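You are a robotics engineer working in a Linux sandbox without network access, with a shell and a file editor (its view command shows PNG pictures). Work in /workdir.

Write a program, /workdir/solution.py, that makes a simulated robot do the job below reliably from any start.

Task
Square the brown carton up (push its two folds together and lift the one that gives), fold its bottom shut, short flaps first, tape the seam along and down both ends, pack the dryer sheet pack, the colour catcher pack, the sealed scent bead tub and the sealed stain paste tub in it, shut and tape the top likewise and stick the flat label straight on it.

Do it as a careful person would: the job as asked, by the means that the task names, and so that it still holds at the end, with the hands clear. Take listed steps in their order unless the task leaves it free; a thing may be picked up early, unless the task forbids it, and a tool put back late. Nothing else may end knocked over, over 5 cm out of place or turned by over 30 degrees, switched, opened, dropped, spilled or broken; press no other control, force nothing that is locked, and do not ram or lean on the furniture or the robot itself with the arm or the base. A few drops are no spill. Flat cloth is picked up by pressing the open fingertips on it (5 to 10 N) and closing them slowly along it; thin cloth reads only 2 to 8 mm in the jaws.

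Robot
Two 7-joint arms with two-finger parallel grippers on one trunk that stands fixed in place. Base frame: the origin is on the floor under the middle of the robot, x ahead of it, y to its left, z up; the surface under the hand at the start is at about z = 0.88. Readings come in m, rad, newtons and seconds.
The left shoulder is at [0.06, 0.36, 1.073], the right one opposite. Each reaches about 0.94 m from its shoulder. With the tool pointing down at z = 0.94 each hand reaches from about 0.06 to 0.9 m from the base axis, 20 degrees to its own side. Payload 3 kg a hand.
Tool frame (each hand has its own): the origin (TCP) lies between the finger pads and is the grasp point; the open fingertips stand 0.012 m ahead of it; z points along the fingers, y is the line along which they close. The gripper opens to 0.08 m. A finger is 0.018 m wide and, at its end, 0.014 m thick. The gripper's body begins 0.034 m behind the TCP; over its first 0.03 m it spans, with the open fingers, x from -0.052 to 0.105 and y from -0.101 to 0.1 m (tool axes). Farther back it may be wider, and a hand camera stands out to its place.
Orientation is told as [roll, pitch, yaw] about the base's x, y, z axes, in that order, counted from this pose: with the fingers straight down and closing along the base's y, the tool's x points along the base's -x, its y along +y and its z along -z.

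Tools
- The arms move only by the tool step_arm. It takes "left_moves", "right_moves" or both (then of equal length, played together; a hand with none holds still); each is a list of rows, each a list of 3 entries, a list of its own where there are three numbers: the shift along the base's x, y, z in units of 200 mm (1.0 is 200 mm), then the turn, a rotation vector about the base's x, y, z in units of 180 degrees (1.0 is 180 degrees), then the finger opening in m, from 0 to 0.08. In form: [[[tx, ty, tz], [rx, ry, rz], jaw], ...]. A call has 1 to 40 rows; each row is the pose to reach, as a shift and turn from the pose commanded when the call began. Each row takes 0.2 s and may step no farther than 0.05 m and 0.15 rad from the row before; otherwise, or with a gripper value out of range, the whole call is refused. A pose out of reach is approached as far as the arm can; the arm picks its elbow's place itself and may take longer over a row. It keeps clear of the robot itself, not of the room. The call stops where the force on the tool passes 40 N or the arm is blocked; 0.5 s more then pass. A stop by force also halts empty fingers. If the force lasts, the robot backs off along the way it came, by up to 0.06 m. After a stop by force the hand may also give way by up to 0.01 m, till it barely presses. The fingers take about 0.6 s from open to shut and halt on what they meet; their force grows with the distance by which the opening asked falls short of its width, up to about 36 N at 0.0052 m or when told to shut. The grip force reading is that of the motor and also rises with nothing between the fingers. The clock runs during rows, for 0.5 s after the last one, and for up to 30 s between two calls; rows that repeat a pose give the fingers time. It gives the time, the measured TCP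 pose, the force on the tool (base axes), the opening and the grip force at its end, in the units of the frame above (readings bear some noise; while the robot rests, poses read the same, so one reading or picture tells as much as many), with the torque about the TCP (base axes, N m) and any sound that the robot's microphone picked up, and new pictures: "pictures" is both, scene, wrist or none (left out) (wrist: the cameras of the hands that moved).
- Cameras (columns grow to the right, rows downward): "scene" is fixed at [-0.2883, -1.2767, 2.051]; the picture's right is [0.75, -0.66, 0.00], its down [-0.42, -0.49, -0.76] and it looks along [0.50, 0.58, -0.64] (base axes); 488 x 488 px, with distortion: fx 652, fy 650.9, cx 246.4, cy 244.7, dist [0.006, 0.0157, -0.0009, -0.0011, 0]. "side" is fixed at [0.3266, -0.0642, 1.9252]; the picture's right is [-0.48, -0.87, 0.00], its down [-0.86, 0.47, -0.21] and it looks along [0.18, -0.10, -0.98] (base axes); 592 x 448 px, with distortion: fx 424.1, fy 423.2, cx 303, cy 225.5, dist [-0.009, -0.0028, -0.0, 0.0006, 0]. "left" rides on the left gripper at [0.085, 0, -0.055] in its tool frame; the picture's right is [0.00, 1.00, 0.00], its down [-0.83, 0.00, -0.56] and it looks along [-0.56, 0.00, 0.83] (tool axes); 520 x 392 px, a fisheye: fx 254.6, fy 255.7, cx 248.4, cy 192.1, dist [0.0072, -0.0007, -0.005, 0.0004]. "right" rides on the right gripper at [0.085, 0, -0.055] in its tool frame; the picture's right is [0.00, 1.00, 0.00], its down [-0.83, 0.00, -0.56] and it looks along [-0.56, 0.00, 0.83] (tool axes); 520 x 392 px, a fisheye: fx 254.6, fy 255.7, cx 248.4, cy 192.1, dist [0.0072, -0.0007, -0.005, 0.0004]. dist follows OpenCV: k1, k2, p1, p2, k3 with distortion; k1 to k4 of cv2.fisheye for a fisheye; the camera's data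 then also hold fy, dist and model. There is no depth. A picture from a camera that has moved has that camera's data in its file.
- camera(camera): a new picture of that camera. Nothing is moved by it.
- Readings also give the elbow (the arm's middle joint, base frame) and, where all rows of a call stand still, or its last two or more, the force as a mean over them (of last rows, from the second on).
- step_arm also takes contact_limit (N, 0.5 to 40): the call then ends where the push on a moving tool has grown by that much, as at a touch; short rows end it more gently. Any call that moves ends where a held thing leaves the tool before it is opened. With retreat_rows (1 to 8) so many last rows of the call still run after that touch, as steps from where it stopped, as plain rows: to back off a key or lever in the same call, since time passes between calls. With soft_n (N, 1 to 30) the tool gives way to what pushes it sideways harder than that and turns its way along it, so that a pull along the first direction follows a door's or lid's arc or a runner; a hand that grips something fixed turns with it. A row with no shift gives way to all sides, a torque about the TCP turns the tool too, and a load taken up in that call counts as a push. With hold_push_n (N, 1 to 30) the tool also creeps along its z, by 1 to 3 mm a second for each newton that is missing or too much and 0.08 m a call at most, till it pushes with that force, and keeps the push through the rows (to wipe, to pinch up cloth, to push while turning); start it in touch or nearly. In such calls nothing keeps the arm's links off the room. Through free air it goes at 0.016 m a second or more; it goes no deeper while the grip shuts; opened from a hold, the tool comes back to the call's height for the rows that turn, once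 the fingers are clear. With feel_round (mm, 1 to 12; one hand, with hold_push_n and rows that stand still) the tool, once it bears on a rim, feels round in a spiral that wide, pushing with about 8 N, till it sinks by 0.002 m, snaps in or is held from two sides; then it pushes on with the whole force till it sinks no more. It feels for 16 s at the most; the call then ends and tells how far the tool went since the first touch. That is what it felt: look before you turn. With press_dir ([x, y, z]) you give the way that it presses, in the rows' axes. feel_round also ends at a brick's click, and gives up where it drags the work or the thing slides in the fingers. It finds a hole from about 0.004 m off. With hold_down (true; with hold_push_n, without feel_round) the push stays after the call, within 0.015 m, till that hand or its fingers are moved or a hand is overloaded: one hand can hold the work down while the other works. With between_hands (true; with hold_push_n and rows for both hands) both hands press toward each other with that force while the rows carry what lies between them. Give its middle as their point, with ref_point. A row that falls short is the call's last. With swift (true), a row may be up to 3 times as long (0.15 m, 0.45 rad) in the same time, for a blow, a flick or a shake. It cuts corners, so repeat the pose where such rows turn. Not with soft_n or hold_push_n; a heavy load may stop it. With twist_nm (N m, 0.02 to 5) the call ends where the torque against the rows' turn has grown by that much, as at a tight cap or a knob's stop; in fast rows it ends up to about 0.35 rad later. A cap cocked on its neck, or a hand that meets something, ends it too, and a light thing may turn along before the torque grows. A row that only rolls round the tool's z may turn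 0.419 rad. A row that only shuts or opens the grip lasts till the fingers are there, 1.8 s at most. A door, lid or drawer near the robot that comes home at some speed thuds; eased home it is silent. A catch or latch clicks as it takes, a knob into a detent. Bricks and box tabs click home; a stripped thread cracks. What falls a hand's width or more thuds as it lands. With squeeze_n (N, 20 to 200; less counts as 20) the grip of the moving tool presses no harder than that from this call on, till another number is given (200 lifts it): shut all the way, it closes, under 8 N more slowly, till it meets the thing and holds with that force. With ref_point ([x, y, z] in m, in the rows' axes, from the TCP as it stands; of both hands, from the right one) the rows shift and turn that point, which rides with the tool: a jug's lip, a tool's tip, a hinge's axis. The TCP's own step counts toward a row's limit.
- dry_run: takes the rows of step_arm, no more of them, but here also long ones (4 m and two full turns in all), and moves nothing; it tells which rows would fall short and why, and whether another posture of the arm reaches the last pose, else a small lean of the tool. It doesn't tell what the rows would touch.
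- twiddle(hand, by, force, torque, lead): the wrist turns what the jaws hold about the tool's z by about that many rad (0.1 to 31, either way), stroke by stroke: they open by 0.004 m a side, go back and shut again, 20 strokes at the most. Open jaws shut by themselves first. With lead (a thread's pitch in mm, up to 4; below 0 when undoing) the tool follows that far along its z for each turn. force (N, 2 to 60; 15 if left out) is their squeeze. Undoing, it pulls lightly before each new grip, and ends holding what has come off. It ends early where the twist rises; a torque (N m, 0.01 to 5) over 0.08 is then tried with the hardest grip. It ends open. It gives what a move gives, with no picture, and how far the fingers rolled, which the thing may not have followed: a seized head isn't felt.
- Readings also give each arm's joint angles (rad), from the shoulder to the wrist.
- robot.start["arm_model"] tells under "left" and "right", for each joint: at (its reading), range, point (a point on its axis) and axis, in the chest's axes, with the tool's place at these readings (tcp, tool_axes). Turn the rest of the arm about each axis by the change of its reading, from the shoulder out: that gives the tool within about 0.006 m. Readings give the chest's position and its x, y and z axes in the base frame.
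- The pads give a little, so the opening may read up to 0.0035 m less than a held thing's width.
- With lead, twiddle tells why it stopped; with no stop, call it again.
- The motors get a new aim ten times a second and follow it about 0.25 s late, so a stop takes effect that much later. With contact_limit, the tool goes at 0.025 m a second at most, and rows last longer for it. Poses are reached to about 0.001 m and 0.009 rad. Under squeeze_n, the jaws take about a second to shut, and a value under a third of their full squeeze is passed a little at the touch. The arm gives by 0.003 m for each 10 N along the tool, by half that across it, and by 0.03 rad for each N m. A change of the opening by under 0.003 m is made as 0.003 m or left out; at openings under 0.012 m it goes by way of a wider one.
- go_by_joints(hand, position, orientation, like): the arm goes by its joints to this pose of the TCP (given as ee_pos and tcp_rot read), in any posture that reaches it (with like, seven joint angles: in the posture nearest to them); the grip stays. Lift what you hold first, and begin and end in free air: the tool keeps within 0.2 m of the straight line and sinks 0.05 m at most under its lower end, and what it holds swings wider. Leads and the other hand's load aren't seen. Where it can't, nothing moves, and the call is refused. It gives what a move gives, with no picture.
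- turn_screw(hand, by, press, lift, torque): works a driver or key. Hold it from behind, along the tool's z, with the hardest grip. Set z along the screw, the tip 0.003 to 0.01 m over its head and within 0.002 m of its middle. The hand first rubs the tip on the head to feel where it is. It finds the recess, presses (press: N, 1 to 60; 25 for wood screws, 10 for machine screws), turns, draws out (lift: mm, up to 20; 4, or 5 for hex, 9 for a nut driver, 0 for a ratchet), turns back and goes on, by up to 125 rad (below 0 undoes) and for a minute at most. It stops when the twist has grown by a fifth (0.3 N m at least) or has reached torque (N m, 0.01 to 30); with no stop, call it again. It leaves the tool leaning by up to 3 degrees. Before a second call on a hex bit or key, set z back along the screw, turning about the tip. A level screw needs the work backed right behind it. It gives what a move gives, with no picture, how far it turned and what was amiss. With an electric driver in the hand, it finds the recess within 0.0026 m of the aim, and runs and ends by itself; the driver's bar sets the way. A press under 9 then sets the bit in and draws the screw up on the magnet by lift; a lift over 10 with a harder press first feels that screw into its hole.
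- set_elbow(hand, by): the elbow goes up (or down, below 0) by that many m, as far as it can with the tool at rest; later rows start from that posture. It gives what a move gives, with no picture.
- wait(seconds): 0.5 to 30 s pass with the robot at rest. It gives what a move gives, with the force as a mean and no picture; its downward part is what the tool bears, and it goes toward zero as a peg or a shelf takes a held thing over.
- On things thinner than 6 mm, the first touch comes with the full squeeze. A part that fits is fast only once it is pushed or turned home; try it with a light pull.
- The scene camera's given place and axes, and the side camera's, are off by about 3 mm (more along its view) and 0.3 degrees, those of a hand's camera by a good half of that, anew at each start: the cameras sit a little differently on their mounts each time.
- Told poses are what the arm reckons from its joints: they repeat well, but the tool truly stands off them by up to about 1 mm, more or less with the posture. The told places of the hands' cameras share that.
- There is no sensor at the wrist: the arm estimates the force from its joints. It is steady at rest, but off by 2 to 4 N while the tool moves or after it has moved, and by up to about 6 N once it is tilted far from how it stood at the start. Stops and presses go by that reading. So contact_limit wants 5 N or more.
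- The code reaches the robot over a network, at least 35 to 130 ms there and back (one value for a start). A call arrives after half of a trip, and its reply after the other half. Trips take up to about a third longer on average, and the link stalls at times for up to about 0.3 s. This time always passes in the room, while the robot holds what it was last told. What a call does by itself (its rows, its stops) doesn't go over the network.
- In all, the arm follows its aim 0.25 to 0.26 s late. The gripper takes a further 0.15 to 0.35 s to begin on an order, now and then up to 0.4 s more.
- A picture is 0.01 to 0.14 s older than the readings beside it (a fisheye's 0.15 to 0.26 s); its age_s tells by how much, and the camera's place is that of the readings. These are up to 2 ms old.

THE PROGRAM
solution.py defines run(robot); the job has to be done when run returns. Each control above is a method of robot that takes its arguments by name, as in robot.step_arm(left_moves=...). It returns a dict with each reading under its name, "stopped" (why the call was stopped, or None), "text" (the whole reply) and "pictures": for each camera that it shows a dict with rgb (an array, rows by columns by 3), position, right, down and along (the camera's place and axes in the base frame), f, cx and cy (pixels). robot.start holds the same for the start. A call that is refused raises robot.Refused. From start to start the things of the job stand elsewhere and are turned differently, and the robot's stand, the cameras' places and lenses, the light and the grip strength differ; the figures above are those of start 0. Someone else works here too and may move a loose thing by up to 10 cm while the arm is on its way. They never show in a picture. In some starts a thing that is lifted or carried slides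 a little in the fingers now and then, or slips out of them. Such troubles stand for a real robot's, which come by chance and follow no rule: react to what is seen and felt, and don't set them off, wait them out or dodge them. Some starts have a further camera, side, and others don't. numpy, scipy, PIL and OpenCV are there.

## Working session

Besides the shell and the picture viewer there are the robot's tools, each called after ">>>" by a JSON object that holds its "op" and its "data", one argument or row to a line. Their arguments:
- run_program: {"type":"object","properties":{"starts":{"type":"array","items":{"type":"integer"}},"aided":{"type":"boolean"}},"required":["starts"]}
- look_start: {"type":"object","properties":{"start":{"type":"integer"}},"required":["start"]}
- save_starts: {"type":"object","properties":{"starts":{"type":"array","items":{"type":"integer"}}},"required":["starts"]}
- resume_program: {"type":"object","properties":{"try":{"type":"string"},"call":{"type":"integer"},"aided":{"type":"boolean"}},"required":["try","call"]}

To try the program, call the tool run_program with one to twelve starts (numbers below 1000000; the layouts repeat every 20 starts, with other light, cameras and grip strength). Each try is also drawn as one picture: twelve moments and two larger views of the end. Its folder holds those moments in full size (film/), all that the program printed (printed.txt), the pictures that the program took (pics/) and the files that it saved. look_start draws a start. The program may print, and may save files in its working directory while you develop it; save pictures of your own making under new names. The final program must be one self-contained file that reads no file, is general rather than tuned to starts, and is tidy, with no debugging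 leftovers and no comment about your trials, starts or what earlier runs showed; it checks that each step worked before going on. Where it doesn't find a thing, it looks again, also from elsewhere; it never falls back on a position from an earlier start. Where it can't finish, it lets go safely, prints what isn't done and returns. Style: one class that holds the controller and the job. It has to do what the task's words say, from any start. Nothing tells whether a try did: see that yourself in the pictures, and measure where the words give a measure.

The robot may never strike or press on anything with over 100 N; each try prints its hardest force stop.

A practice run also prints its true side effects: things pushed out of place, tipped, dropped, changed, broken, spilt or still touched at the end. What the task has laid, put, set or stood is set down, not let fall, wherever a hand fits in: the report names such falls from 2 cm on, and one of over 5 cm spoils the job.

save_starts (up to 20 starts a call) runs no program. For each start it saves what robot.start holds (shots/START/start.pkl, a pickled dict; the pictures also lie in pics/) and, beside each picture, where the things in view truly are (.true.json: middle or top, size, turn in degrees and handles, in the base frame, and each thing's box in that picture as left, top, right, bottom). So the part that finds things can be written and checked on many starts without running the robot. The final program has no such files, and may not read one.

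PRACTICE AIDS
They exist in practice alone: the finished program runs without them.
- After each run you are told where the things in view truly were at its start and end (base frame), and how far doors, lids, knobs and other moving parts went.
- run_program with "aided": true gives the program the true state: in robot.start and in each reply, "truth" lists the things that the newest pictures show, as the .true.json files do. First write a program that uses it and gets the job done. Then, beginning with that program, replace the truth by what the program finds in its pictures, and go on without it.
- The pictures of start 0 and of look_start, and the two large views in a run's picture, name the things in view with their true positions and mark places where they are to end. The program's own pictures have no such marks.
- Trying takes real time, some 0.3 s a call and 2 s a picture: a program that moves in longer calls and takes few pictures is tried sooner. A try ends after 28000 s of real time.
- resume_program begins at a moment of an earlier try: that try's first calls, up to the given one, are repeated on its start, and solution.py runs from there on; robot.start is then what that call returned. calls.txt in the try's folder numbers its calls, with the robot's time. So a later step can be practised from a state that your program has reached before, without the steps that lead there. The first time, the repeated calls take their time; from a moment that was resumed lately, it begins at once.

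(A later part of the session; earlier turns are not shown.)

```bash
cd /workdir && cat dev/harness.py && cat mk.py && cat dev/mockfind.py && cat mock.py
```

```text
import pickle, copy
LOG = []
np.set_printoptions(precision=4, suppress=True, linewidth=160)


class Spy:
    def __init__(self, robot, owner):
        self._r, self._o = robot, owner
        self.start, self.Refused = robot.start, robot.Refused

    def __getattr__(self, name):
        def call(**k):
            o = self._o
            o.states[o.n] = copy.deepcopy({a: v for a, v in o.__dict__.items() if a not in ("robot", "now", "states", "shots", "truth", "quiet")})
            r = getattr(self._r, name)(**k)
            o.n += 1
            LOG.append((name, k, dict(o.aim), {h: r.get(h + "_joint angles") for h in SIDE}, r.get("clock"), r["text"][-300:] if r["stopped"] or "reach" in r["text"] else ""))
            extra = [l for l in r["text"].split("\n") if not l.startswith(("left_", "right_", "chest", "clock", "truth", "left joints", "right joints", "stops so far", "hardest press"))]
            if extra and name != "camera":
                print("   [%d]" % o.n, " | ".join(extra)[:330])
            if ("out of reach" in r["text"] or r["stopped"] and "contact_limit" not in k) and o.__dict__.get("strict", True):
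                o.now = r
                o.state("ABORT")
                raise SystemExit
            if name == "camera":
                o.truth.update({t["name"]: t for t in r.get("truth", [])})
                o.shots.append((getattr(o, "tag", ""), k["camera"], r["pictures"][k["camera"]], {t["name"]: t for t in r.get("truth", [])}, {h: o.measured(h) for h in SIDE}))
            return r
        return call


class Dev(Packer):
    def __init__(self, robot):
        self.n, self.states, self.shots = 0, {}, []
        self.truth = {t["name"]: t for t in robot.start.get("truth", [])}
        self.quiet = False
        Packer.__init__(self, Spy(robot, self))
        if STATE:
            self.__dict__.update(pickle.loads(STATE))
        elif "supplies work board" in self.truth:
            self.spot = vec(*self.truth["supplies work board"]["centre"]) + vec(-0.065, -0.34, -0.006)

    def snap(self, cam, tag=""):
        self.tag = tag
        return self.robot.camera(camera=cam)

    def note(self, tag="", cams=("scene",)):
        T = {}
        if not self.quiet:
            for cam in cams:
                T.update({t["name"]: t for t in self.snap(cam, tag).get("truth", [])})
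        b = T.get("brown carton", {})
        J = {"".join(w[0] if w != "bottom" else "B" for w in k.split()[2:]): t["now"] for k, t in T.items() if "now" in t and "carton " in k}
        a = J.get("lw", J.get("rw", 180 - J.get("bw", 180)))
        print("[%d] %s" % (self.n, tag), b.get("centre"), b.get("yaw"), b.get("tilt"), "a=%.1f" % a,
              " ".join("%s=%.0f" % (k[:2], v) for k, v in sorted(J.items()) if k[-1] == "f" and abs(v) > 0.9),
              "F", np.round(self.force("left")), np.round(self.force("right")),
              "err", *[np.round(1000 * (self.measured(h)[0] - self.aim[h][0])).astype(int) for h in SIDE],
              *([] if "red tape gun" not in T else ["gun", np.round(1000 * GUN_HOLD @ self.measured("right")[1].T @ (np.array(T["red tape gun"]["centre"]) - self.measured("right")[0])), self.now["right_gripper_width"]]))

    def state(self, tag=""):
        s = "[%d] %s t=%.1f" % (self.n, tag, self.now["clock"])
        for h in SIDE:
            s += "\n     %s p=%s F=%s T=%s w=%.4f q=%s" % (h[0], self.measured(h)[0], self.now[h + "_wrist_force"], self.now[h + "_torque"], self.now[h + "_gripper_width"], np.round(self.now[h + "_joint angles"], 2))
        print(s)

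    def views(self, tag, hands=()):
        self.note(tag, tuple(hands or SIDE))

    def true_flat(self):
        self.views("flat")
        b = self.truth["brown carton"]
        u = turn(Z, b["yaw"]) @ X
        return vec(*b["centre"][:2], 0.88) + (0.1975 - 0.105) * u, u

    def true_lying(self):
        self.views("lying")
        b = self.truth["brown carton"]
        return vec(*b["centre"][:2], 0.88 + WIDTH / 2 + CARD)

    def true_carton(self, shape="", *hands):
        self.truth.pop("brown carton", None)
        self.views(shape, hands)
        if "brown carton" not in self.truth:
            self.snap("scene")
        b = self.truth["brown carton"]
        yaw = b["yaw"] + 90
        self.yaw += (yaw - self.yaw + 90) % 180 - 90
        self.centre = vec(*b["centre"]) + turn(Z, b["yaw"]) @ Y * (WIDTH + CARD) / 2 * np.sign(b["centre"][2] - 0.97)
        assert b["tilt"] > 85

    def true_item(self, name, cam="scene"):
        self.snap(cam, name)
        t = [t for k, t in self.truth.items() if name in k][0]
        print("   ", name, t["centre"], t["yaw"], t["tilt"])
        return vec(*t["centre"]), t["yaw"] % 180 - 90

    def true_label(self):
        self.snap("left", "label")
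        t = self.truth["flat label"]
        print("    label", t["centre"], t["yaw"], turn(Z, -self.yaw) @ (t["centre"] - self.on_lid(0, 0, 0)))
        return vec(*t["centre"])

    def true_gun(self):
        self.snap("right", "gun")
        g = self.truth["red tape gun"]
        print("    gun", g["centre"], g["yaw"], g["tilt"])
        G = turn(Z, g["yaw"])
        return np.array(g["centre"]) - G @ vec(-0.1405, 0.0515, 0), G

    def __getattr__(self, name):
        if name.startswith("find_"):
            return getattr(self, "true_" + name[5:])

    def finish(self):
        self.states[self.n] = copy.deepcopy({a: v for a, v in self.__dict__.items() if a not in ("robot", "now", "states", "shots", "truth", "quiet")})
        pickle.dump(self.shots, open("shots.pkl", "wb"))
        pickle.dump((self.robot.start.get("arm_model"), {h: self.robot.start[h + "_joint angles"] for h in SIDE}, LOG), open("log.pkl", "wb"))
        pickle.dump(self.states, open("states.pkl", "wb"))


def run(robot):
    c = Dev(robot)
    try:
        script(c)
    except SystemExit:
        pass
    finally:
        c.finish()
import sys,glob,pickle,textwrap,os,re
code=sys.argv[1]
if os.path.exists(code): code=open(code).read()
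state=b''
if len(sys.argv)>2:
    d=sorted(glob.glob(f'runs/{sys.argv[2]}*'))[-1]
    state=pickle.dumps(pickle.load(open(d+'/states.pkl','rb'))[int(sys.argv[3])])
job=open('dev/job.py').read().split('\ndef run(robot):')[0]
open('solution.py','w').write(job+'\nSTATE = %r\n'%state+open('dev/harness.py').read()+'\n\ndef script(c):\n'+textwrap.indent(code,'    ')+'\n')
compile(open('solution.py').read(),'solution.py','exec')
class Mock(Packer):
    def note(s,*a): pass
    def state(s,*a): pass
    flats=0
    def find_flat(s):
        s.flats+=1
        return s.spot+(vec(.03,-.03,0) if s.flats<3 else -.025*X),-Y
    def find_lying(s): return s.spot+vec(-.025,.02,WIDTH/2+CARD)
    def find_carton(s,*a): pass
    def find_gun(s): return vec(.596,-.675,.921)+s.d-vec(-.1405,.0515,0),np.eye(3)
    def find_item(s,n,*a): return vec(*dict(dryer=(.57,.075,.917),catcher=(.57,-.035,.915),bead=(.49,.075,.916),paste=(.49,-.035,.912))[n])+s.d,0
    def find_label(s): return vec(.69,.02,.967)+s.d
    def chain(self):
        for step in (self.drag_flat, self.square_up, self.stand_up, self.fold_flaps, self.tape_seam, self.turn_upright, self.spread_flaps,
                     self.pack, self.raise_flaps, self.fold_flaps, self.tape_seam, self.stick_label): step()
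"""offline kinematic check of dev/job.py: python3 mock.py [verbose]"""
import sys,traceback; sys.path[:0]=['/workdir','/workdir/dev']
import numpy as np, ak
from job import *
np.set_printoptions(precision=2,suppress=True,linewidth=190)
def rz(a): c,s=np.cos(a),np.sin(a); return np.array([[c,-s,0],[s,c,0],[0,0,1]])
def ry(a): c,s=np.cos(a),np.sin(a); return np.array([[c,0,s],[0,1,0],[-s,0,c]])
def fkj(h,q):
    s=-1 if h=='left' else 1; o=ak.SH(h); R=np.eye(3); P=[];A=[]
    for i,(off,ax) in enumerate(((None,2),(None,1),(None,2),((.0825,0,.316),1),((-.0825,0,.384),2),(None,1),((-.088,0,0),2))):
        if off: o=o+R@off
        P.append(o);A.append(R[:,ax]*(s if ax==2 else 1)); R=R@(rz(s*q[i]) if ax==2 else ry(q[i]))
    p=o+R[:,2]*.207; A=np.array(A)
    return p,R,np.vstack([np.cross(A,p-np.array(P)).T,A.T])
def solve(h,q,p,R):
    for k in range(30):
        p0,R0,J=fkj(h,q); D=R@R0.T
        e=np.r_[p-p0,(D[2,1]-D[1,2])/2,(D[0,2]-D[2,0])/2,(D[1,0]-D[0,1])/2]
        if np.abs(e).max()<1e-4: return q,0
        w=np.ones(7)
        for _ in range(3):
            Jw=J*w; dq=Jw.T@np.linalg.solve(Jw@Jw.T+1e-5*np.eye(6),e*(0.5 if k<2 else 1))
            bad=(q+dq>ak.HI)|(q+dq<ak.LO)
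            if not (bad&(w>0)).any(): break
            w[bad]=0
        q=np.clip(q+dq*min(1,.2/np.abs(dq).max()),ak.LO,ak.HI)
    return q,np.abs(e).max()
class Fake:
    Refused=ValueError
    def __init__(s,dx,dy):
        s.d=vec(dx,dy,0); s.q={}; s.jaw={h:.08 for h in SIDE}; s.rows=[]; s.t=0
        for h,y in (('left',.1),('right',-.36)):
            Q=ak.iks(h,vec(.55,y+dy,1.18),DOWN); Q=Q[np.abs(Q[:,0])<1.5]
            s.q[h]=solve(h,Q[(np.abs(Q[:,2]-.1)+np.abs(Q[:,4])).argmin()],vec(.55,y+dy,1.18),DOWN)[0]
        s.start=s.read()
    def read(s):
        r=dict(stopped=None,text='heard: rip',clock=s.t)
        for h in SIDE:
            p,R,_=fkj(h,s.q[h]); r.update({h+'_ee_pos':p,h+'_tcp_rot':Rot.from_matrix(R@DOWN.T).as_euler('xyz'),h+'_wrist_force':[0,0,0],h+'_gripper_width':s.jaw[h],h+'_joint angles':s.q[h]})
        return r
    def where(s):
        f=[f for f in traceback.extract_stack() if f.filename.endswith('job.py') and f.name not in('play','go','both','swing','stand_back')]
        return '%s:%d'%(f[-1].name,f[-1].lineno) if f else 'x'
    def step_arm(s,**k):
        base={h:fkj(h,s.q[h])[:2] for h in SIDE}; hs=[h for h in SIDE if h+'_moves' in k]; w=s.where()
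        for i in range(len(k[hs[0]+'_moves'])):
            err={h:0 for h in SIDE}; jump=dict(err)
            for h in hs:
                t,r,s.jaw[h]=k[h+'_moves'][i]; old=s.q[h]
                s.q[h],err[h]=solve(h,s.q[h],base[h][0]+.2*np.array(t),Rot.from_rotvec(np.pi*np.array(r)).as_matrix()@base[h][1]); jump[h]=np.abs(old-s.q[h]).max()
            s.rows.append((w,hs,dict(s.q),err,jump)); s.t+=.2
        s.t+=.6
        return s.read()
    def wait(s,seconds): s.t+=seconds; return s.read()
    def go_by_joints(s,hand,position,orientation,like):
        R=Rot.from_euler('xyz',orientation).as_matrix()@DOWN; q=np.array(like,float)
        p0,R0,_=fkj(hand,q); rv=Rot.from_matrix(R@R0.T).as_rotvec()
        for t in np.linspace(0,1,20): q,e=solve(hand,q,p0+t*(position-p0),Rot.from_rotvec(t*rv).as_matrix()@R0)
        s.q[hand]=q; s.t+=3; return s.read()
exec(open('/workdir/dev/mockfind.py').read())
def check(dx,dy,verbose=False):
    f=Fake(dx,dy); c=Mock(f); c.d=f.d; c.spot=vec(.55,-.32,.88)+f.d; c.chain()
    B={h:ak.body(h,np.array([r[2][h] for r in f.rows])) for h in SIDE}; out={}
    for i,(w,hs,q,err,jump) in enumerate(f.rows):
        def put(key,v,h): 
            if v<out.get((w,key),(9,))[0]: out[w,key]=(v,q[h])
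        for h in hs:
            m=np.minimum(q[h]-ak.LO,ak.HI-q[h])
            if err[h]>0: put(h+' FAIL',-err[h],h)
            elif m.min()<.12 or verbose: put(h+' limit',m.min(),h)
            elif q[h][3]<.95: put(h+' stretch',q[h][3],h)
            if jump[h]>.6: put(h+' jump',-jump[h],h)
            b=B[h][i]-f.d; arm=ak.IDX<7
            gap=(np.hypot(np.maximum(.4-b[:,0],0),np.maximum(b[:,2]-.892,0))-ak.RAD)[arm].min()
            if gap<.03: put(h+' table',gap,h)
            gap=(np.linalg.norm(np.maximum(np.abs(b-vec(.716,.02,.929))-vec(.06,.06,.038),0),axis=1)-ak.RAD).min()
            if gap<.01 and 'label' not in w: put(h+' feeder',gap,h)
            gap=(np.hypot(np.maximum(np.hypot(b[:,0]-.632,np.maximum(np.abs(b[:,1]+.652)-.02,0))-.054,0),np.maximum(b[:,2]-.952,0))-ak.RAD).min()
            gap=min(gap,(np.linalg.norm(np.maximum(np.abs(b-vec(.5,-.677,.921))-vec(.06,.04,.015),0),axis=1)-ak.RAD).min())
            if gap<.015 and 'gun' not in w: put(h+' gun',gap,h)
            gap=(np.hypot(np.maximum((.76-b[:,0])*.94+(b[:,2]-.88)*.34,0),np.hypot(np.maximum(np.abs(b[:,1]+.316)-.19,0),np.maximum(b[:,2]-1.145,0)))-ak.RAD).min()
            if gap<.015: put(h+' leaflet',gap,h)
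        gap=(np.linalg.norm(B['left'][i][:,None]-B['right'][i][None],axis=2)-ak.RAD[:,None]-ak.RAD[None]).min()
        if gap<.012: put('arms',gap,hs[0])
    print('--- layout',dx,dy,'time %.0f'%f.t)
    for n,((w,key),(v,q)) in enumerate(out.items()):
        if n<14 or verbose: print('  ',w,key,'%.3f'%v,q)
if __name__=='__main__':
    if len(sys.argv)>2: check(float(sys.argv[1]),float(sys.argv[2]),len(sys.argv)>3)
    else:
        for d in ((0,0),(-.1,.05),(-.1,.15),(.067,.154),(0,.2)): check(*d)
```

```bash
cd /workdir && sed -n 318,700p dev/job.py
```

```text
        return views

    def seek(self, name, hands, sighted):
        """Calls sighted() from where the hands are and then from elsewhere, until it says yes."""
        for shift in (None, vec(-0.03, 0, 0.06), vec(0, 0.05, 0.03), vec(0, -0.1, 0)):
            if shift is not None:
                self.go(**{hand: (self.aim[hand][0] + shift,) for hand in hands})
            if sighted():
                return
        raise RuntimeError(f"the {name} is not to be seen")

    def sight(self, name, views, reach=0.12):
        """Finds a thing within reach of its last place, and notes where it is."""
        colour, step, yaws = {"flat carton": ("card", 0.06, (0,)), "tape gun": ("red", 0.02, (0, -20, 20)),
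                              "label": ("not dark", 0.008, (0,))}.get(name, (name, 0.02, (0, -45, 45, 90)))
        is_round = name in GOODS and GOODS[name][0] == GOODS[name][1]
        guesses = around(self.places[name], reach, step, (0,) if is_round else yaws)
        place, match = fit(views, colour, lambda *at: self.layers(name, *at), guesses,
                           (step / 3, step / 3, 0 if is_round else 5))
        if match > GOOD_MATCH:
            self.places[name] = vec(*place[:2], (place[2] + 90) % 180 - 90)
        return match > GOOD_MATCH

    def find(self, name, *hands, reach=0.12):
        self.seek(name, hands, lambda: self.sight(name, self.look(hands, self.obstacles(name)), reach))
        return self.frame(name, *self.places[name])

    def frame(self, name, x, y, yaw):
        """The origin and axes of a thing at that place; the origin of goods is the middle of their top."""
        levels = {"flat carton": TABLE, "tape gun": GUN_LEVEL, "label": FEEDER_TOP}
        return vec(x, y, levels.get(name) or self.floor(x, y) + GOODS[name][2]), turn(Z, yaw)

    def layers(self, name, x, y, yaw):
        origin, axes = self.frame(name, x, y, yaw)
        if name == "flat carton":
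            return [(1, [rectangle(origin + 2.5 * CARD * Z, yaw, (HEIGHT + 2 * FLAP - CARD, LENGTH + WIDTH - CARD))])]
        if name == "tape gun":
            return [(1, block(origin + axes @ vec(-0.042, 0, 0.0145), yaw, (0.128, 0.02, 0.0225))),
                    (1, [disc(origin + axes @ vec(0.082, 0.0265, 0.0245), 0.0705)])]
        if name == "label":
            return [(1, [rectangle(origin, yaw, LABEL)]), (0, [rectangle(origin, yaw, vec(*LABEL) - 0.02)])]
        width, length, height = GOODS[name]
        top = disc(origin, width) if width == length else rectangle(origin, yaw, (width, length))
        return [(0.5, skirt(top, height)), (1, [top])]

    def sight_carton(self, states, hands):
        """Finds the standing carton; says whether its flaps are in one of those states."""
        def shape(x, y, yaw, shear, *flaps):
            return [(1, vec(x, y, level) + carton_faces(shear, self.below, flaps) @ turn(Z, yaw).T)]

        level = TABLE + self.below + HEIGHT / 2
        places = around(vec(*self.centre[:2], self.yaw), 0.04 * (len(hands) - 1), 0.04, (0, -20, 20))
        values, match = fit(self.look(hands), "card", shape,
                            [(*place, 0, *FLAPS[state]) for place in places for state in states],
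                            (0.008, 0.008, 4) + ((2, 4, 4, 4, 4) if hands == BOTH else (0,) * 5))
        tolerance = vec(25, 45, 25, 45)
        if match < 0.5 or not any(np.all(np.abs(values[4:] - FLAPS[state]) < tolerance) for state in states):
            return False
        self.centre, self.yaw, self.flaps = vec(*values[:2], level), values[2], values[4:]
        return True

    def find_carton(self, *states):
        self.seek(" or ".join(states) + " carton", BOTH, lambda: self.sight_carton(states, BOTH))

    def sight_lying(self):
        """Finds the carton on its side; says whether it is square."""
        def shape(x, y, yaw, shear):
            faces = carton_faces(shear, FLAP, FLAPS["open"]) @ (turn(Z, yaw) @ turn(Y, -90)).T
            return [(1, vec(x, y, TABLE + CARD + WIDTH / 2 * cos(shear)) + faces)]

        guesses = [(*place, 0) for place in around(vec(*self.spot[:2], 0), 0.1, 0.05)]
        (x, y, yaw, shear), match = fit(self.look(BOTH), "card", shape, guesses, (0.008, 0.008, 4, 4))
        self.centre = vec(x, y, TABLE + CARD + WIDTH / 2)
        return match > 0.5 and abs(shear) < 20 and abs(yaw) < 20

    # ---- picking and putting back

    def pick(self, hand, name, grasp, stages, squeeze):
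        """Closes in on a thing stage by stage, looking anew at each, and grips it. Returns the pose of the grip.

        A grasp is the tool's place and axes in the thing's frame, and the width between the fingers.
        """
        offset, R, width = grasp

        def pose(back):
            origin, axes = self.frame(name, *self.places[name])
            return origin + axes @ (offset - back * R[:, 2]), axes @ R, min(0.08, width + 0.022)

        for back in stages:
            self.move(hand, pose(back), speed=0.12)
            before = self.places[name]
            seen = self.sight(name, self.look([hand], self.obstacles(name)))
            if not seen or np.any(np.abs(self.places[name] - before) > (0.008, 0.008, 8)):
                raise RuntimeError(f"the {name} has moved")
        grip = pose(0)
        self.move(hand, grip, hold=1, contact_limit=9)
        if np.linalg.norm(self.measured(hand)[0] - grip[0]) > 0.005:
            raise RuntimeError(f"the fingers do not get round the {name}")
        self.move(hand, (None, None, 0.0), hold=2, squeeze_n=squeeze)
        if abs(self.now[hand + "_gripper_width"] - width + 0.001) > 0.004:
            raise RuntimeError(f"the {name} is not in the grip")
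        self.way_back = hand, [(grip[0] + 0.2 * Z, grip[1]), grip]
        return grip

    def put_back(self):
        hand, (*way, (p, R, jaw)) = self.way_back
        self.move(hand, *way, (p + 0.02 * Z, R))
        self.move(hand, (p,), speed=0.025, hold=1)
        self.move(hand, (None, None, jaw), hold=1)
        self.way_back = None
        self.move(hand, (p + 0.2 * Z,))

    # ---- squaring the carton up

    def survey(self):
        """Finds the work place, which is the free stretch of the table beside the label feeder."""
        self.stand_back()
        self.places["flat carton"] = vec(*self.spot[:2], 0)
        middle, _ = self.find("flat carton", *BOTH, reach=0.24)
        self.go(left=(middle + vec(-0.03, 0.36, 0.27), DOWN))
        self.places["label"] = vec(middle[0] + 0.12, middle[1] + 0.36, 0)
        label, _ = self.find("label", "left")
        self.spot = vec(label[0] - 0.14, label[1] - 0.34, TABLE)

    def drag_flat(self):
        """Drags the flat carton until its folds point at the two hands. Returns its middle."""
        goal = self.spot - 0.025 * X
        for _ in range(4):
            self.go((self.spot + vec(-0.05, 0.17, 0.28), DOWN, 0.08), (self.spot + vec(-0.05, -0.15, 0.28), DOWN, 0.08))
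            middle, axes = self.find("flat carton", *BOTH)
            if np.linalg.norm(middle - goal) < 0.008 and abs(self.places["flat carton"][2]) < 1.5:
                return middle
            self.go(right=[(middle + 0.15 * Z, axes @ DOWN), (middle + 0.04 * Z,)])
            self.go(right=(middle + 0.01 * Z,), contact_limit=8)
            self.go(right=(vec(*goal[:2], self.aim["right"][0][2]), DOWN), speed=0.05, spin=0.3, hold_push_n=8)
            self.go(right=(goal + 0.1 * Z,))
            self.aim["right"] = self.measured("right")
        raise RuntimeError("the flat carton does not come to the work place")

    @staticmethod
    def raised_fold(corner, angle):
        """The right fold, with the left one at `corner` and the walls opened by `angle`."""
        return corner + vec(0, -LENGTH - WIDTH * cos(angle), CARD + WIDTH * sin(angle))

    @staticmethod
    def stop_pose(corner, angle):
        """The left hand as a stop for the left fold, leaning away as the wall rises."""
        tilt = np.interp(angle, (36, 50, 60), (-8, 20, 24))
        R = turn(X, -tilt) @ tool(-Z, Y)
        height = 0.002 + 0.012 * cos(tilt) + 0.009 * abs(sin(tilt))

        def wall(z):
            return CARD * sin(angle) - max(0.0, z - CARD * (1 + cos(angle))) * cos(angle) / sin(angle)

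        stop = max(wall(height + p[2]) - p[1] for p in (R @ TIP_EDGE, R @ vec(-0.009, 0, 0.007), R @ HEEL))
        return corner + vec(0, stop, height), R, 0.05

    def push_pose(self, corner, angle):
        """The right hand's upright fingers pushing the right fold and lifting it."""
        R = turn(X, -2) @ tool(-Z, Y)
        edge = self.raised_fold(corner, angle) - CARD * vec(0, sin(angle), cos(angle))
        return edge - np.interp(angle, (14, 36), (0.0045, 0.008)) * Z - R @ vec(0.009, 0, 0.012), R, 0.05

    def fork_pose(self, corner, angle):
        """The right hand's open jaws astride the right fold."""
        pitch = np.interp(angle, (10, 60, 90), (74, 72, 68))
        R = turn(X, 90 - pitch) @ DOWN
        held = min(angle, 90)
        below = 0.05 * cos(pitch) - CARD * (1 + cos(held))
        inward = 0.05 * sin(pitch) - CARD * sin(held) + below * cos(max(held, pitch)) / sin(max(held, pitch))
        hover = np.interp(angle, (30, 75, 95), (0.002, 0.001, -0.005))
        jaw = np.interp(angle, (90, 130), (0.05, 0.08))
        return self.raised_fold(corner, angle) + vec(0, inward, CARD + hover) - R @ vec(0, jaw / 2, 0.012), R, jaw

    def square_up(self):
        """Pushes the folds together and lifts the right one, on past square, so that the card springs back to it."""
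        fold = self.drag_flat() + (LENGTH + WIDTH) / 2 * Y
        push, fork = self.push_pose, self.fork_pose

        def poses(lifter, angle, press=None, up=0.0):
            corner = fold + vec(0, -np.interp(angle, (7, 14, 20, 36, 45), (0, 0.006, 0.025, 0.12, 0.14)), up)
            if press is None:
                press = np.interp(angle, (7, 14, 20, 40, 80), (0.021, 0.019, 0.01, 0.005, 0.003))
            return self.stop_pose(corner - press / 2 * Y, angle), lifter(corner + press / 2 * Y, angle)

        self.both([poses(push, 2, -0.016, 0.12), poses(push, 2, -0.016, 0.02)])
        self.both([poses(push, 2, -0.016), poses(push, 2), poses(push, 7), poses(push, 14)], speed=0.03)
        self.both([poses(push, angle) for angle in (20, 28, 36)], speed=0.06, hold=5)
        self.both([poses(push, *at) for at in ((28, 0.003), (20, 0.002), (14, 0.001), (8, 0), (6, -0.016))], speed=0.06)
        self.go(right=[poses(push, 6, -0.016, 0.07)[1], poses(fork, 5, -0.016, 0.07)[1], poses(fork, 5, -0.016, 0.02)[1]])
        self.both([poses(fork, *at) for at in ((5, -0.016), (5, 0.005), (10, 0.012), (14, 0.012))], speed=0.03)
        for angles in ((20, 28, 36, 40), (45, 50, 60, 70), (80, 90, 95, 100)):
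            self.both([poses(fork, angle) for angle in angles], speed=0.06)
        p, rest = self.aim["left"][0], self.rest_pose("left")
        self.go(left=[(p + vec(0, 0.012, 0.03),), (p + vec(0, 0.05, 0.2),), (rest[0], DOWN), rest])
        self.go(right=[poses(fork, angle)[1] for angle in range(105, 131, 5)], speed=0.06)
        self.now = self.robot.wait(seconds=25)
        self.go(right=[poses(fork, angle)[1] for angle in range(125, 89, -5)], speed=0.06)
        self.go(right=poses(fork, 90, -0.02, 0.025)[1], speed=0.04)
        wall = fold + vec(0, -0.14 - LENGTH - CARD, 0.09)
        self.go(right=[(wall + vec(0, -0.06, 0.14), DOWN), (wall + vec(0, -0.055, 0.07), turn(X, -25) @ tool(Y, Z), 0.06)])
        self.go(right=[(wall - 0.045 * Y,), (wall + 0.055 * Y,), (wall + 0.02 * Y,)], speed=0.06)
        self.stand_back()
        self.seek("squared carton", BOTH, self.sight_lying)

    # ---- turning and shifting the carton

    def within_reach(self):
        return self.spot - np.clip(self.spot[0] - 0.53, 0.0, 0.035) * X

    @staticmethod
    def squeeze_poses(axis, roll, tilt, gap):
        """The left fingertip as a pivot on one end wall, and the right one's two as the drive on the other."""
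        pivot = turn(Z, 12) @ turn(X, 30) @ tool(-Y, Z)
        drive = turn(Y, roll) @ turn(X, -tilt) @ tool(Y, Z)
        half = (LENGTH / 2 + CARD + gap) * Y
        return ((axis + half - pivot @ vec(0.009, 0.014, 0.012), pivot, 0.0),
                (axis - half - 0.009 * abs(sin(tilt)) * Y - drive @ vec(0, 0, 0.012), drive, 0.07))

    def roll_over(self, middle, half, grip, goal, rolls, tilts, lift):
        """Lifts the carton between the hands, rolls it about y and sets it down at the goal.

        `half` is its half size in x and z and `grip` the place of the hands from its middle, both before the roll.
        """
        def squeeze(share, gap, up):
            angle = share * (rolls[1] - rolls[0])
            at = middle + share * (goal - middle)
            at[2] = TABLE + up + half[0] * abs(sin(angle)) + half[1] * abs(cos(angle))
            return self.squeeze_poses(at + turn(Y, angle) @ grip, rolls[0] + angle, np.interp(share, (0, 1), tilts), gap)

        self.go(right=(vec(middle[0] - 0.02, middle[1] - 0.2, TABLE + 0.3), DOWN))
        self.both([squeeze(0, 0.04, 0.12), squeeze(0, 0.025, 0.06)])
        self.both([squeeze(0, 0.02, 0)], speed=0.08)
        self.both([squeeze(0, -0.005, 0)], speed=0.03, hold=2)
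        self.both([squeeze(0, -0.005, lift)], speed=0.04)
        self.both([squeeze(share, -0.005, lift) for share in np.linspace(0, 1, 19)[1:]], speed=0.12, spin=0.5)
        self.both([squeeze(1, -0.005, 0), squeeze(1, 0.01, 0)], speed=0.03)
        self.both([squeeze(1, 0.03, 0.03), squeeze(1, 0.05, 0.15)])
        self.centre, self.yaw = goal, 0.0
        self.stand_back()
        self.relax()

    def stand_up(self):
        """Stands the carton on its top flaps, so that its bottom is up."""
        self.seek("squared carton", BOTH, self.sight_lying)
        self.roll_over(self.centre, (HEIGHT / 2 + FLAP, WIDTH / 2 + CARD), 0.028 * Z, self.within_reach(),
                       rolls=(-90, 0), tilts=(0, 0), lift=0.012)
        self.find_carton("open")

    def turn_upright(self):
        self.below = FLAP
        self.find_carton("shut")
        half = (HEIGHT + FLAP + CARD / 2) / 2
        middle = vec(*self.centre[:2], TABLE + half)
        self.roll_over(middle, (WIDTH / 2 + CARD, half), self.centre - middle - 0.024 * Z, self.within_reach(),
                       rolls=(-180, 0), tilts=(-10, 14), lift=0.03)
        self.below = CARD / 2
        self.find_carton("open")

    def slide(self, goal, yaw):
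        """Presses on the lid and slides the carton to a place and a yaw, in small circles that ease the turning."""
        def pose(centre, heading, up):
            return centre + (HEIGHT / 2 + CARD / 2 + 0.012 + up) * Z, turn(Z, heading) @ tool(-Z, -Y), 0.08

        above = self.spot + vec(0, -0.13, 0.32), DOWN
        self.find_carton("ajar", "shut")
        for _ in range(3):
            shift, by = vec(*(goal - self.centre)[:2], 0), yaw - self.yaw
            rounds = max(1, round(abs(by) / 20))
            self.go(right=[above, pose(self.centre, self.yaw, 0.08)])
            self.go(right=pose(self.centre, self.yaw, 0.006), speed=0.05)
            self.go(right=pose(self.centre, self.yaw, -0.005), speed=0.012)
            self.go(right=[pose(self.centre + t * shift + 0.015 * (turn(Z, 360 * rounds * t) @ Y - Y), self.yaw + t * by, -0.005)
                           for t in np.linspace(0, 1, 10 * rounds + 1)[1:]], speed=0.1)
            self.go(right=pose(self.centre + shift, yaw, 0.08), speed=0.06)
            self.go(right=[above, self.rest_pose("right")])
            self.centre += shift
            self.yaw = yaw = (yaw + 90) % 180 - 90
            self.relax()
            self.find_carton("ajar", "shut")
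            if np.linalg.norm((goal - self.centre)[:2]) < 0.02 and abs(yaw - self.yaw) < 7:
                return
        raise RuntimeError("the carton does not follow the hand")

    # ---- folding

    def at_carton(self, p, R, jaw=0.08):
        return self.centre + turn(Z, self.yaw) @ p, turn(Z, self.yaw) @ R, jaw

    def short_pose(self, hand, angle, away=0.0, jaw=0.08, up=0.0):
        """The lower finger on a short flap, with the near long flap between the jaws."""
        s, lever = SIDE[hand], 0.032
        point = vec(-0.034, s * (LENGTH / 2 + CARD / 2 - lever * sin(angle) + CARD / 2 * cos(angle) + away),
                    SHORT_HINGE + lever * cos(angle) + CARD / 2 * sin(angle) + up)
        R = turn(Y, 35) @ turn(X, s * 18 * angle / 92) @ tool(-s * Y, Z)
        return self.at_carton(point - R @ (TIP_EDGE - s * (jaw / 2 + 0.014) * Y), R, jaw)

    def far_pose(self, angle, up=0.0):
        """The right hand's fingertips on the far long flap."""
        lever = 0.072
        point = vec(WIDTH / 2 + CARD / 2 - lever * sin(angle) + CARD / 2 * cos(angle), -0.02,
                    HEIGHT / 2 + lever * cos(angle) + CARD / 2 * sin(angle) + up)
        R = turn(Y, np.interp(angle, (10, 80), (-10, 25))) @ DOWN
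        return self.at_carton(point - R @ vec(0.009, 0, 0.012) + 0.018 * max(0.0, sin(angle - 65)) * Z, R)

    def near_pose(self, angle, up=0.0, out=0.0):
        """The left hand's finger on the near long flap."""
        lever, jaw = 0.076, 0.035
        point = vec(-(WIDTH / 2 + CARD / 2 - lever * sin(angle) + CARD / 2 * cos(angle)), LENGTH / 2 - 0.02 + out,
                    HEIGHT / 2 + lever * cos(angle) + CARD / 2 * sin(angle) + up)
        R = turn(X, 25) @ tool(-Y, Z)
        return self.at_carton(point - R @ TIP_EDGE + jaw / 2 * X, R, jaw)

    def fold_flaps(self):
        """Folds both short flaps, then the long ones over them, which spring back to ajar and keep them down."""
        short = self.short_pose
        self.find_carton("open")
        self.both([[short(hand, 0, away, up=up) for hand in BOTH] for away, up in ((0.06, 0.08), (0.03, 0))])
        self.both([[short(hand, angle) for hand in BOTH] for angle in (0, 15, 30, 45, 60, 70, 80, 90, 95)], speed=0.03)
        self.both([[short(hand, 95, jaw=jaw) for hand in BOTH] for jaw in np.linspace(0.076, 0.04, 10)])
        self.go(right=[short("right", 95, away, 0.04, 0.005) for away in (0, 0.06)], speed=0.05)
        self.go(right=[(self.aim["right"][0] + vec(0, -0.01, 0.15),), self.far_pose(-10, 0.06), self.far_pose(-10)])
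        self.go(right=[self.far_pose(angle) for angle in (*range(0, 90, 10), 92)], speed=0.05)
        self.go(left=[short("left", 95, away, 0.06, 0.005) for away in (0, 0.06)], speed=0.05)
        self.go(left=[self.near_pose(10, out=0.05), self.near_pose(10)])
        self.go(left=[self.near_pose(angle) for angle in (*range(20, 91, 10), 94)], speed=0.05)
        self.go(self.near_pose(90, 0.08), self.far_pose(90, 0.08), speed=0.1)
        self.stand_back()
        self.find_carton("ajar", "shut")

    def spread_pose(self, hand, angle, lever=0.07, up=0.0, under=False):
        """The fingertips on or under a short flap that leans outward by `angle`."""
        s = SIDE[hand]
        R = turn(X, s * 52) @ tool(-s * Y, Z)
        point = vec(0, s * (LENGTH / 2 + lever * sin(angle)), SHORT_HINGE + lever * cos(angle) + up)
        return self.at_carton(point - R @ (TIP_EDGE + under * (0.018 + CARD) * X), R)

    def spread_flaps(self):
        """Bends the short top flaps outward, so that a hand has room to set the goods down inside."""
        def poses(angles, **options):
            return [[self.spread_pose(hand, angle, **options) for hand in BOTH] for angle in angles]

        self.find_carton("open")
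        self.both(poses([-25], up=0.06) + poses([-25]))
        self.both(poses((-10, 0, 15, 30, 45, *range(60, 121, 10))), speed=0.05)
        self.now = self.robot.wait(seconds=10)
        self.both(poses((100, 80, 60, 40)), speed=0.08)
        self.both(poses([40], up=0.08))
        self.stand_back()
        self.find_carton("spread")

    def raise_flaps(self):
        def poses(angles, lever=0.072, up=0.0):
            return [[self.spread_pose(hand, angle, lever, up, under=True) for hand in BOTH] for angle in angles]

        self.find_carton("spread")
        self.both(poses([90], 0.105, 0.17) + poses([90], 0.105))
        self.both(poses((*range(90, 29, -10), 15, 0, -10, -18)), speed=0.04)
        self.now = self.robot.wait(seconds=5)
        self.both(poses((0, 20, 40)), speed=0.06)
        self.both(poses([40], up=0.1))
        self.stand_back()
        self.relax()
        self.find_carton("open")

    # ---- taping

    def on_lid(self, across, along, up):
        return self.centre + turn(Z, self.yaw) @ vec(across, along, HEIGHT / 2 + CARD / 2 + up)

    def gun_pose(self, along, up, lean):
        """The right hand's pose with the gun's roller on the line of the seam."""
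        axes = turn(Z, self.yaw) @ turn(X, -lean) @ np.column_stack([-Z, -Y, -X])
        return self.on_lid(0, along, up) - axes @ ROLLER, axes @ self.GUN_HOLD

    def hold_pose(self, up):
        """The left hand with one fingertip on each long flap."""
        R = turn(Z, 5) @ turn(X, 44) @ tool(-Y, Z)
        return self.on_lid(0, 0.035, up) - R @ TIP_EDGE, R, 0.08

    def take_gun(self):
        self.places.setdefault("tape gun", vec(self.spot[0], self.spot[1] - 0.36, 0))
        self.go(right=(self.spot + vec(-0.02, -0.35, 0.26), turn(Y, 10) @ DOWN))
```

```bash
cd /workdir && cat mont.py; cat /tmp/vt.py; ls runs; ls runs/064_start0 | head; cat dev/vision.py | head -30
```

```text
import sys,pickle,cv2,numpy as np,glob
run=sys.argv[1]
import os
d='runs/'+run if os.path.isdir('runs/'+run) else sorted(glob.glob(f'runs/{run}*'))[-1]
S=pickle.load(open(d+'/shots.pkl','rb'))
idx=eval(sys.argv[2]) if len(sys.argv)>2 and sys.argv[2]!='all' else range(len(S))
cols=int(sys.argv[3]) if len(sys.argv)>3 else 3
W=int(sys.argv[4]) if len(sys.argv)>4 else 520
ims=[]
for i in idx:
    if i>=len(S): break
    tag,cam,pic=S[i][:3]
    im=pic['rgb'][:,:,::-1]
    s=min(W/im.shape[1],W*0.77/im.shape[0])
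    im=cv2.resize(im,None,fx=s,fy=s,interpolation=cv2.INTER_CUBIC if s>1 else cv2.INTER_AREA)
    c=np.zeros((int(W*0.77)+1,W+1,3),np.uint8); c[:im.shape[0],:im.shape[1]]=im
    cv2.putText(c,f'{i} {tag} {cam}',(3,14),0,0.5,(0,255,255),1)
    ims.append(c)
while len(ims)%cols: ims.append(np.zeros_like(ims[0]))
cv2.imwrite('v/m.png',np.vstack([np.hstack(ims[i:i+cols]) for i in range(0,len(ims),cols)]))
import pickle,glob,sys,time
sys.path[:0]=['/workdir','/workdir/dev']
from vision import *
np.set_printoptions(precision=1,suppress=True,linewidth=200)
def load(d):
    S=pickle.load(open(d+'/shots.pkl','rb')); tint={}
    for s in S:
        if s[1] in SIDE: tint.setdefault(s[1],neutral(s[2]['rgb']))
    return S,tint
def view(s,tint,jaw=.08): return develop(s[2],s[4][s[1]],jaw,tint[s[1]])
def show(items,name='v/m.png',cols=4,scale=1):
    ims=[]
    for v,col,layers in items:
        im=np.ascontiguousarray(v['rgb'][:,:,::-1]); e=evidence(v,col)
        em=cv2.cvtColor((127+127*e).astype(np.uint8),cv2.COLOR_GRAY2BGR)
        if layers is not None:
            c=paint(v,layers); edge=(c!=cv2.erode(c,np.ones((3,3))))
            im[edge]=(255,255,0); em[edge]=(0,0,255)
        ims+=[im,em]
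    while len(ims)%cols: ims.append(0*ims[0])
    cv2.imwrite(name,cv2.resize(np.vstack([np.hstack(ims[i:i+cols]) for i in range(0,len(ims),cols)]),None,fx=scale,fy=scale))
A=turn(Y,-55)
DIMS=np.array([.008,.04,.0497,-.0052,.011])
def pads(pose,dims=DIMS):
    p,R=pose; hx,y0,y1,z0,z1=dims[:5]
    B=np.vstack([block(rectangle(vec(dims[5] if len(dims)>5 else 0,s*(y0+y1)/2,z1),0,(2*hx,y1-y0)),(z0-z1)*Z) for s in (1,-1)])
    return lambda *o:[(1,p+(B-A@o)@R.T)]
def calib(s,tint): return A@fit([dict(view(s,tint),clear=1)],'dark',pads(s[4][s[1]]),[(0,0,0)],(.002,.002,.004))[0]
def cview(s,tint,off,jaw=.08):
    p,R=s[4][s[1]]; return develop(dict(s[2],position=s[2]['position']+R@off[s[1]]),(p,R),jaw,tint[s[1]])
def startcal(k):
    st=pickle.load(open(f'shots/{k}/start.pkl','rb')); tint={};off={}
    for h in SIDE:
        pose=(vec(*st[h+'_ee_pos']),Rot.from_euler('xyz',st[h+'_tcp_rot']).as_matrix()@DOWN)
        tint[h]=neutral(st['pictures'][h]['rgb']); off[h]=calib((0,h,st['pictures'][h],0,{h:pose}),tint)
    return tint,off
002_start0
003_start2
004_start11
005_start11
006_start12
007_start11
008_start11
009_start11
010_start11
011_start11
012_start11
013_start11
014_start11
015_start11
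016_start11
017_start11
018_start11
019_start11
020_start11
021_start11
022_start11
023_start11
024_start11
025_start11
026_start11
027_start11
028_start11
029_start11
030_start11
031_start11
032_start11
033_start11
034_start11
035_start11
036_start11
037_start11
038_start11
039_start11
040_start11
041_start11
042_start11
043_start11
044_start11
045_start11
046_start11
047_start11
048_start11
049_start11
050_start11
051_start11
052_start11
053_start11
054_start11
055_start11
056_start11
057_start0
057_start7
058_start7
059_start9
060_start9
061_start9
062_start9
063_start9
064_start0
064_start1
064_start10
064_start12
064_start13
064_start2
064_start3
064_start4
064_start5
064_start6
064_start7
064_start8
calls.txt
film
film.png
log.pkl
pics
printed.txt
shots.pkl
solution.py
states.pkl
from job import *

# hue (degrees in the plane of log red/green and log green/blue), its tolerance, least saturation
COLOURS = {"card": (58, 24, 0.245), "tape": (62, 16, 0.66), "red": (0, 22, 0.45), "paste": (148, 25, 0.17),
           "bead": (-64, 25, 0.25), "catcher": (48, 16, 0.62), "dryer": (180, 16, 0.3)}
SQUARE = np.array([[1, -1], [1, 1], [-1, 1], [-1, -1]])


def project(picture, points):
    x, y, z = ((points - picture["position"]) @ picture[axis] for axis in ("right", "down", "along"))
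    radius = np.hypot(x, y) + 1e-12
    angle = np.minimum(np.arctan2(radius, z), 1.5)
    scale = angle * np.polyval([*picture["dist"][::-1], 1], angle ** 2) / radius
    return np.stack([picture["f"] * scale * x + picture["cx"], picture["fy"] * scale * y + picture["cy"]], -1)


def paint(picture, layers):
    canvas = np.zeros(picture["rgb"].shape[:2], np.float32)
    steps = np.linspace(0, 1, 10, endpoint=False)[:, None]
    for weight, faces in layers:
        faces = np.asarray(faces)[:, :, None]
        outlines = project(picture, faces + steps * (np.roll(faces, -1, 1) - faces))
        for outline in np.round(16 * outlines).astype(np.int32):
            cv2.fillPoly(canvas, [outline.reshape(-1, 2)], weight, shift=4)
    return canvas


def rectangle(middle, yaw, size):
    return middle + SQUARE * size[:2] / 2 @ turn(Z, yaw).T[:2]
```

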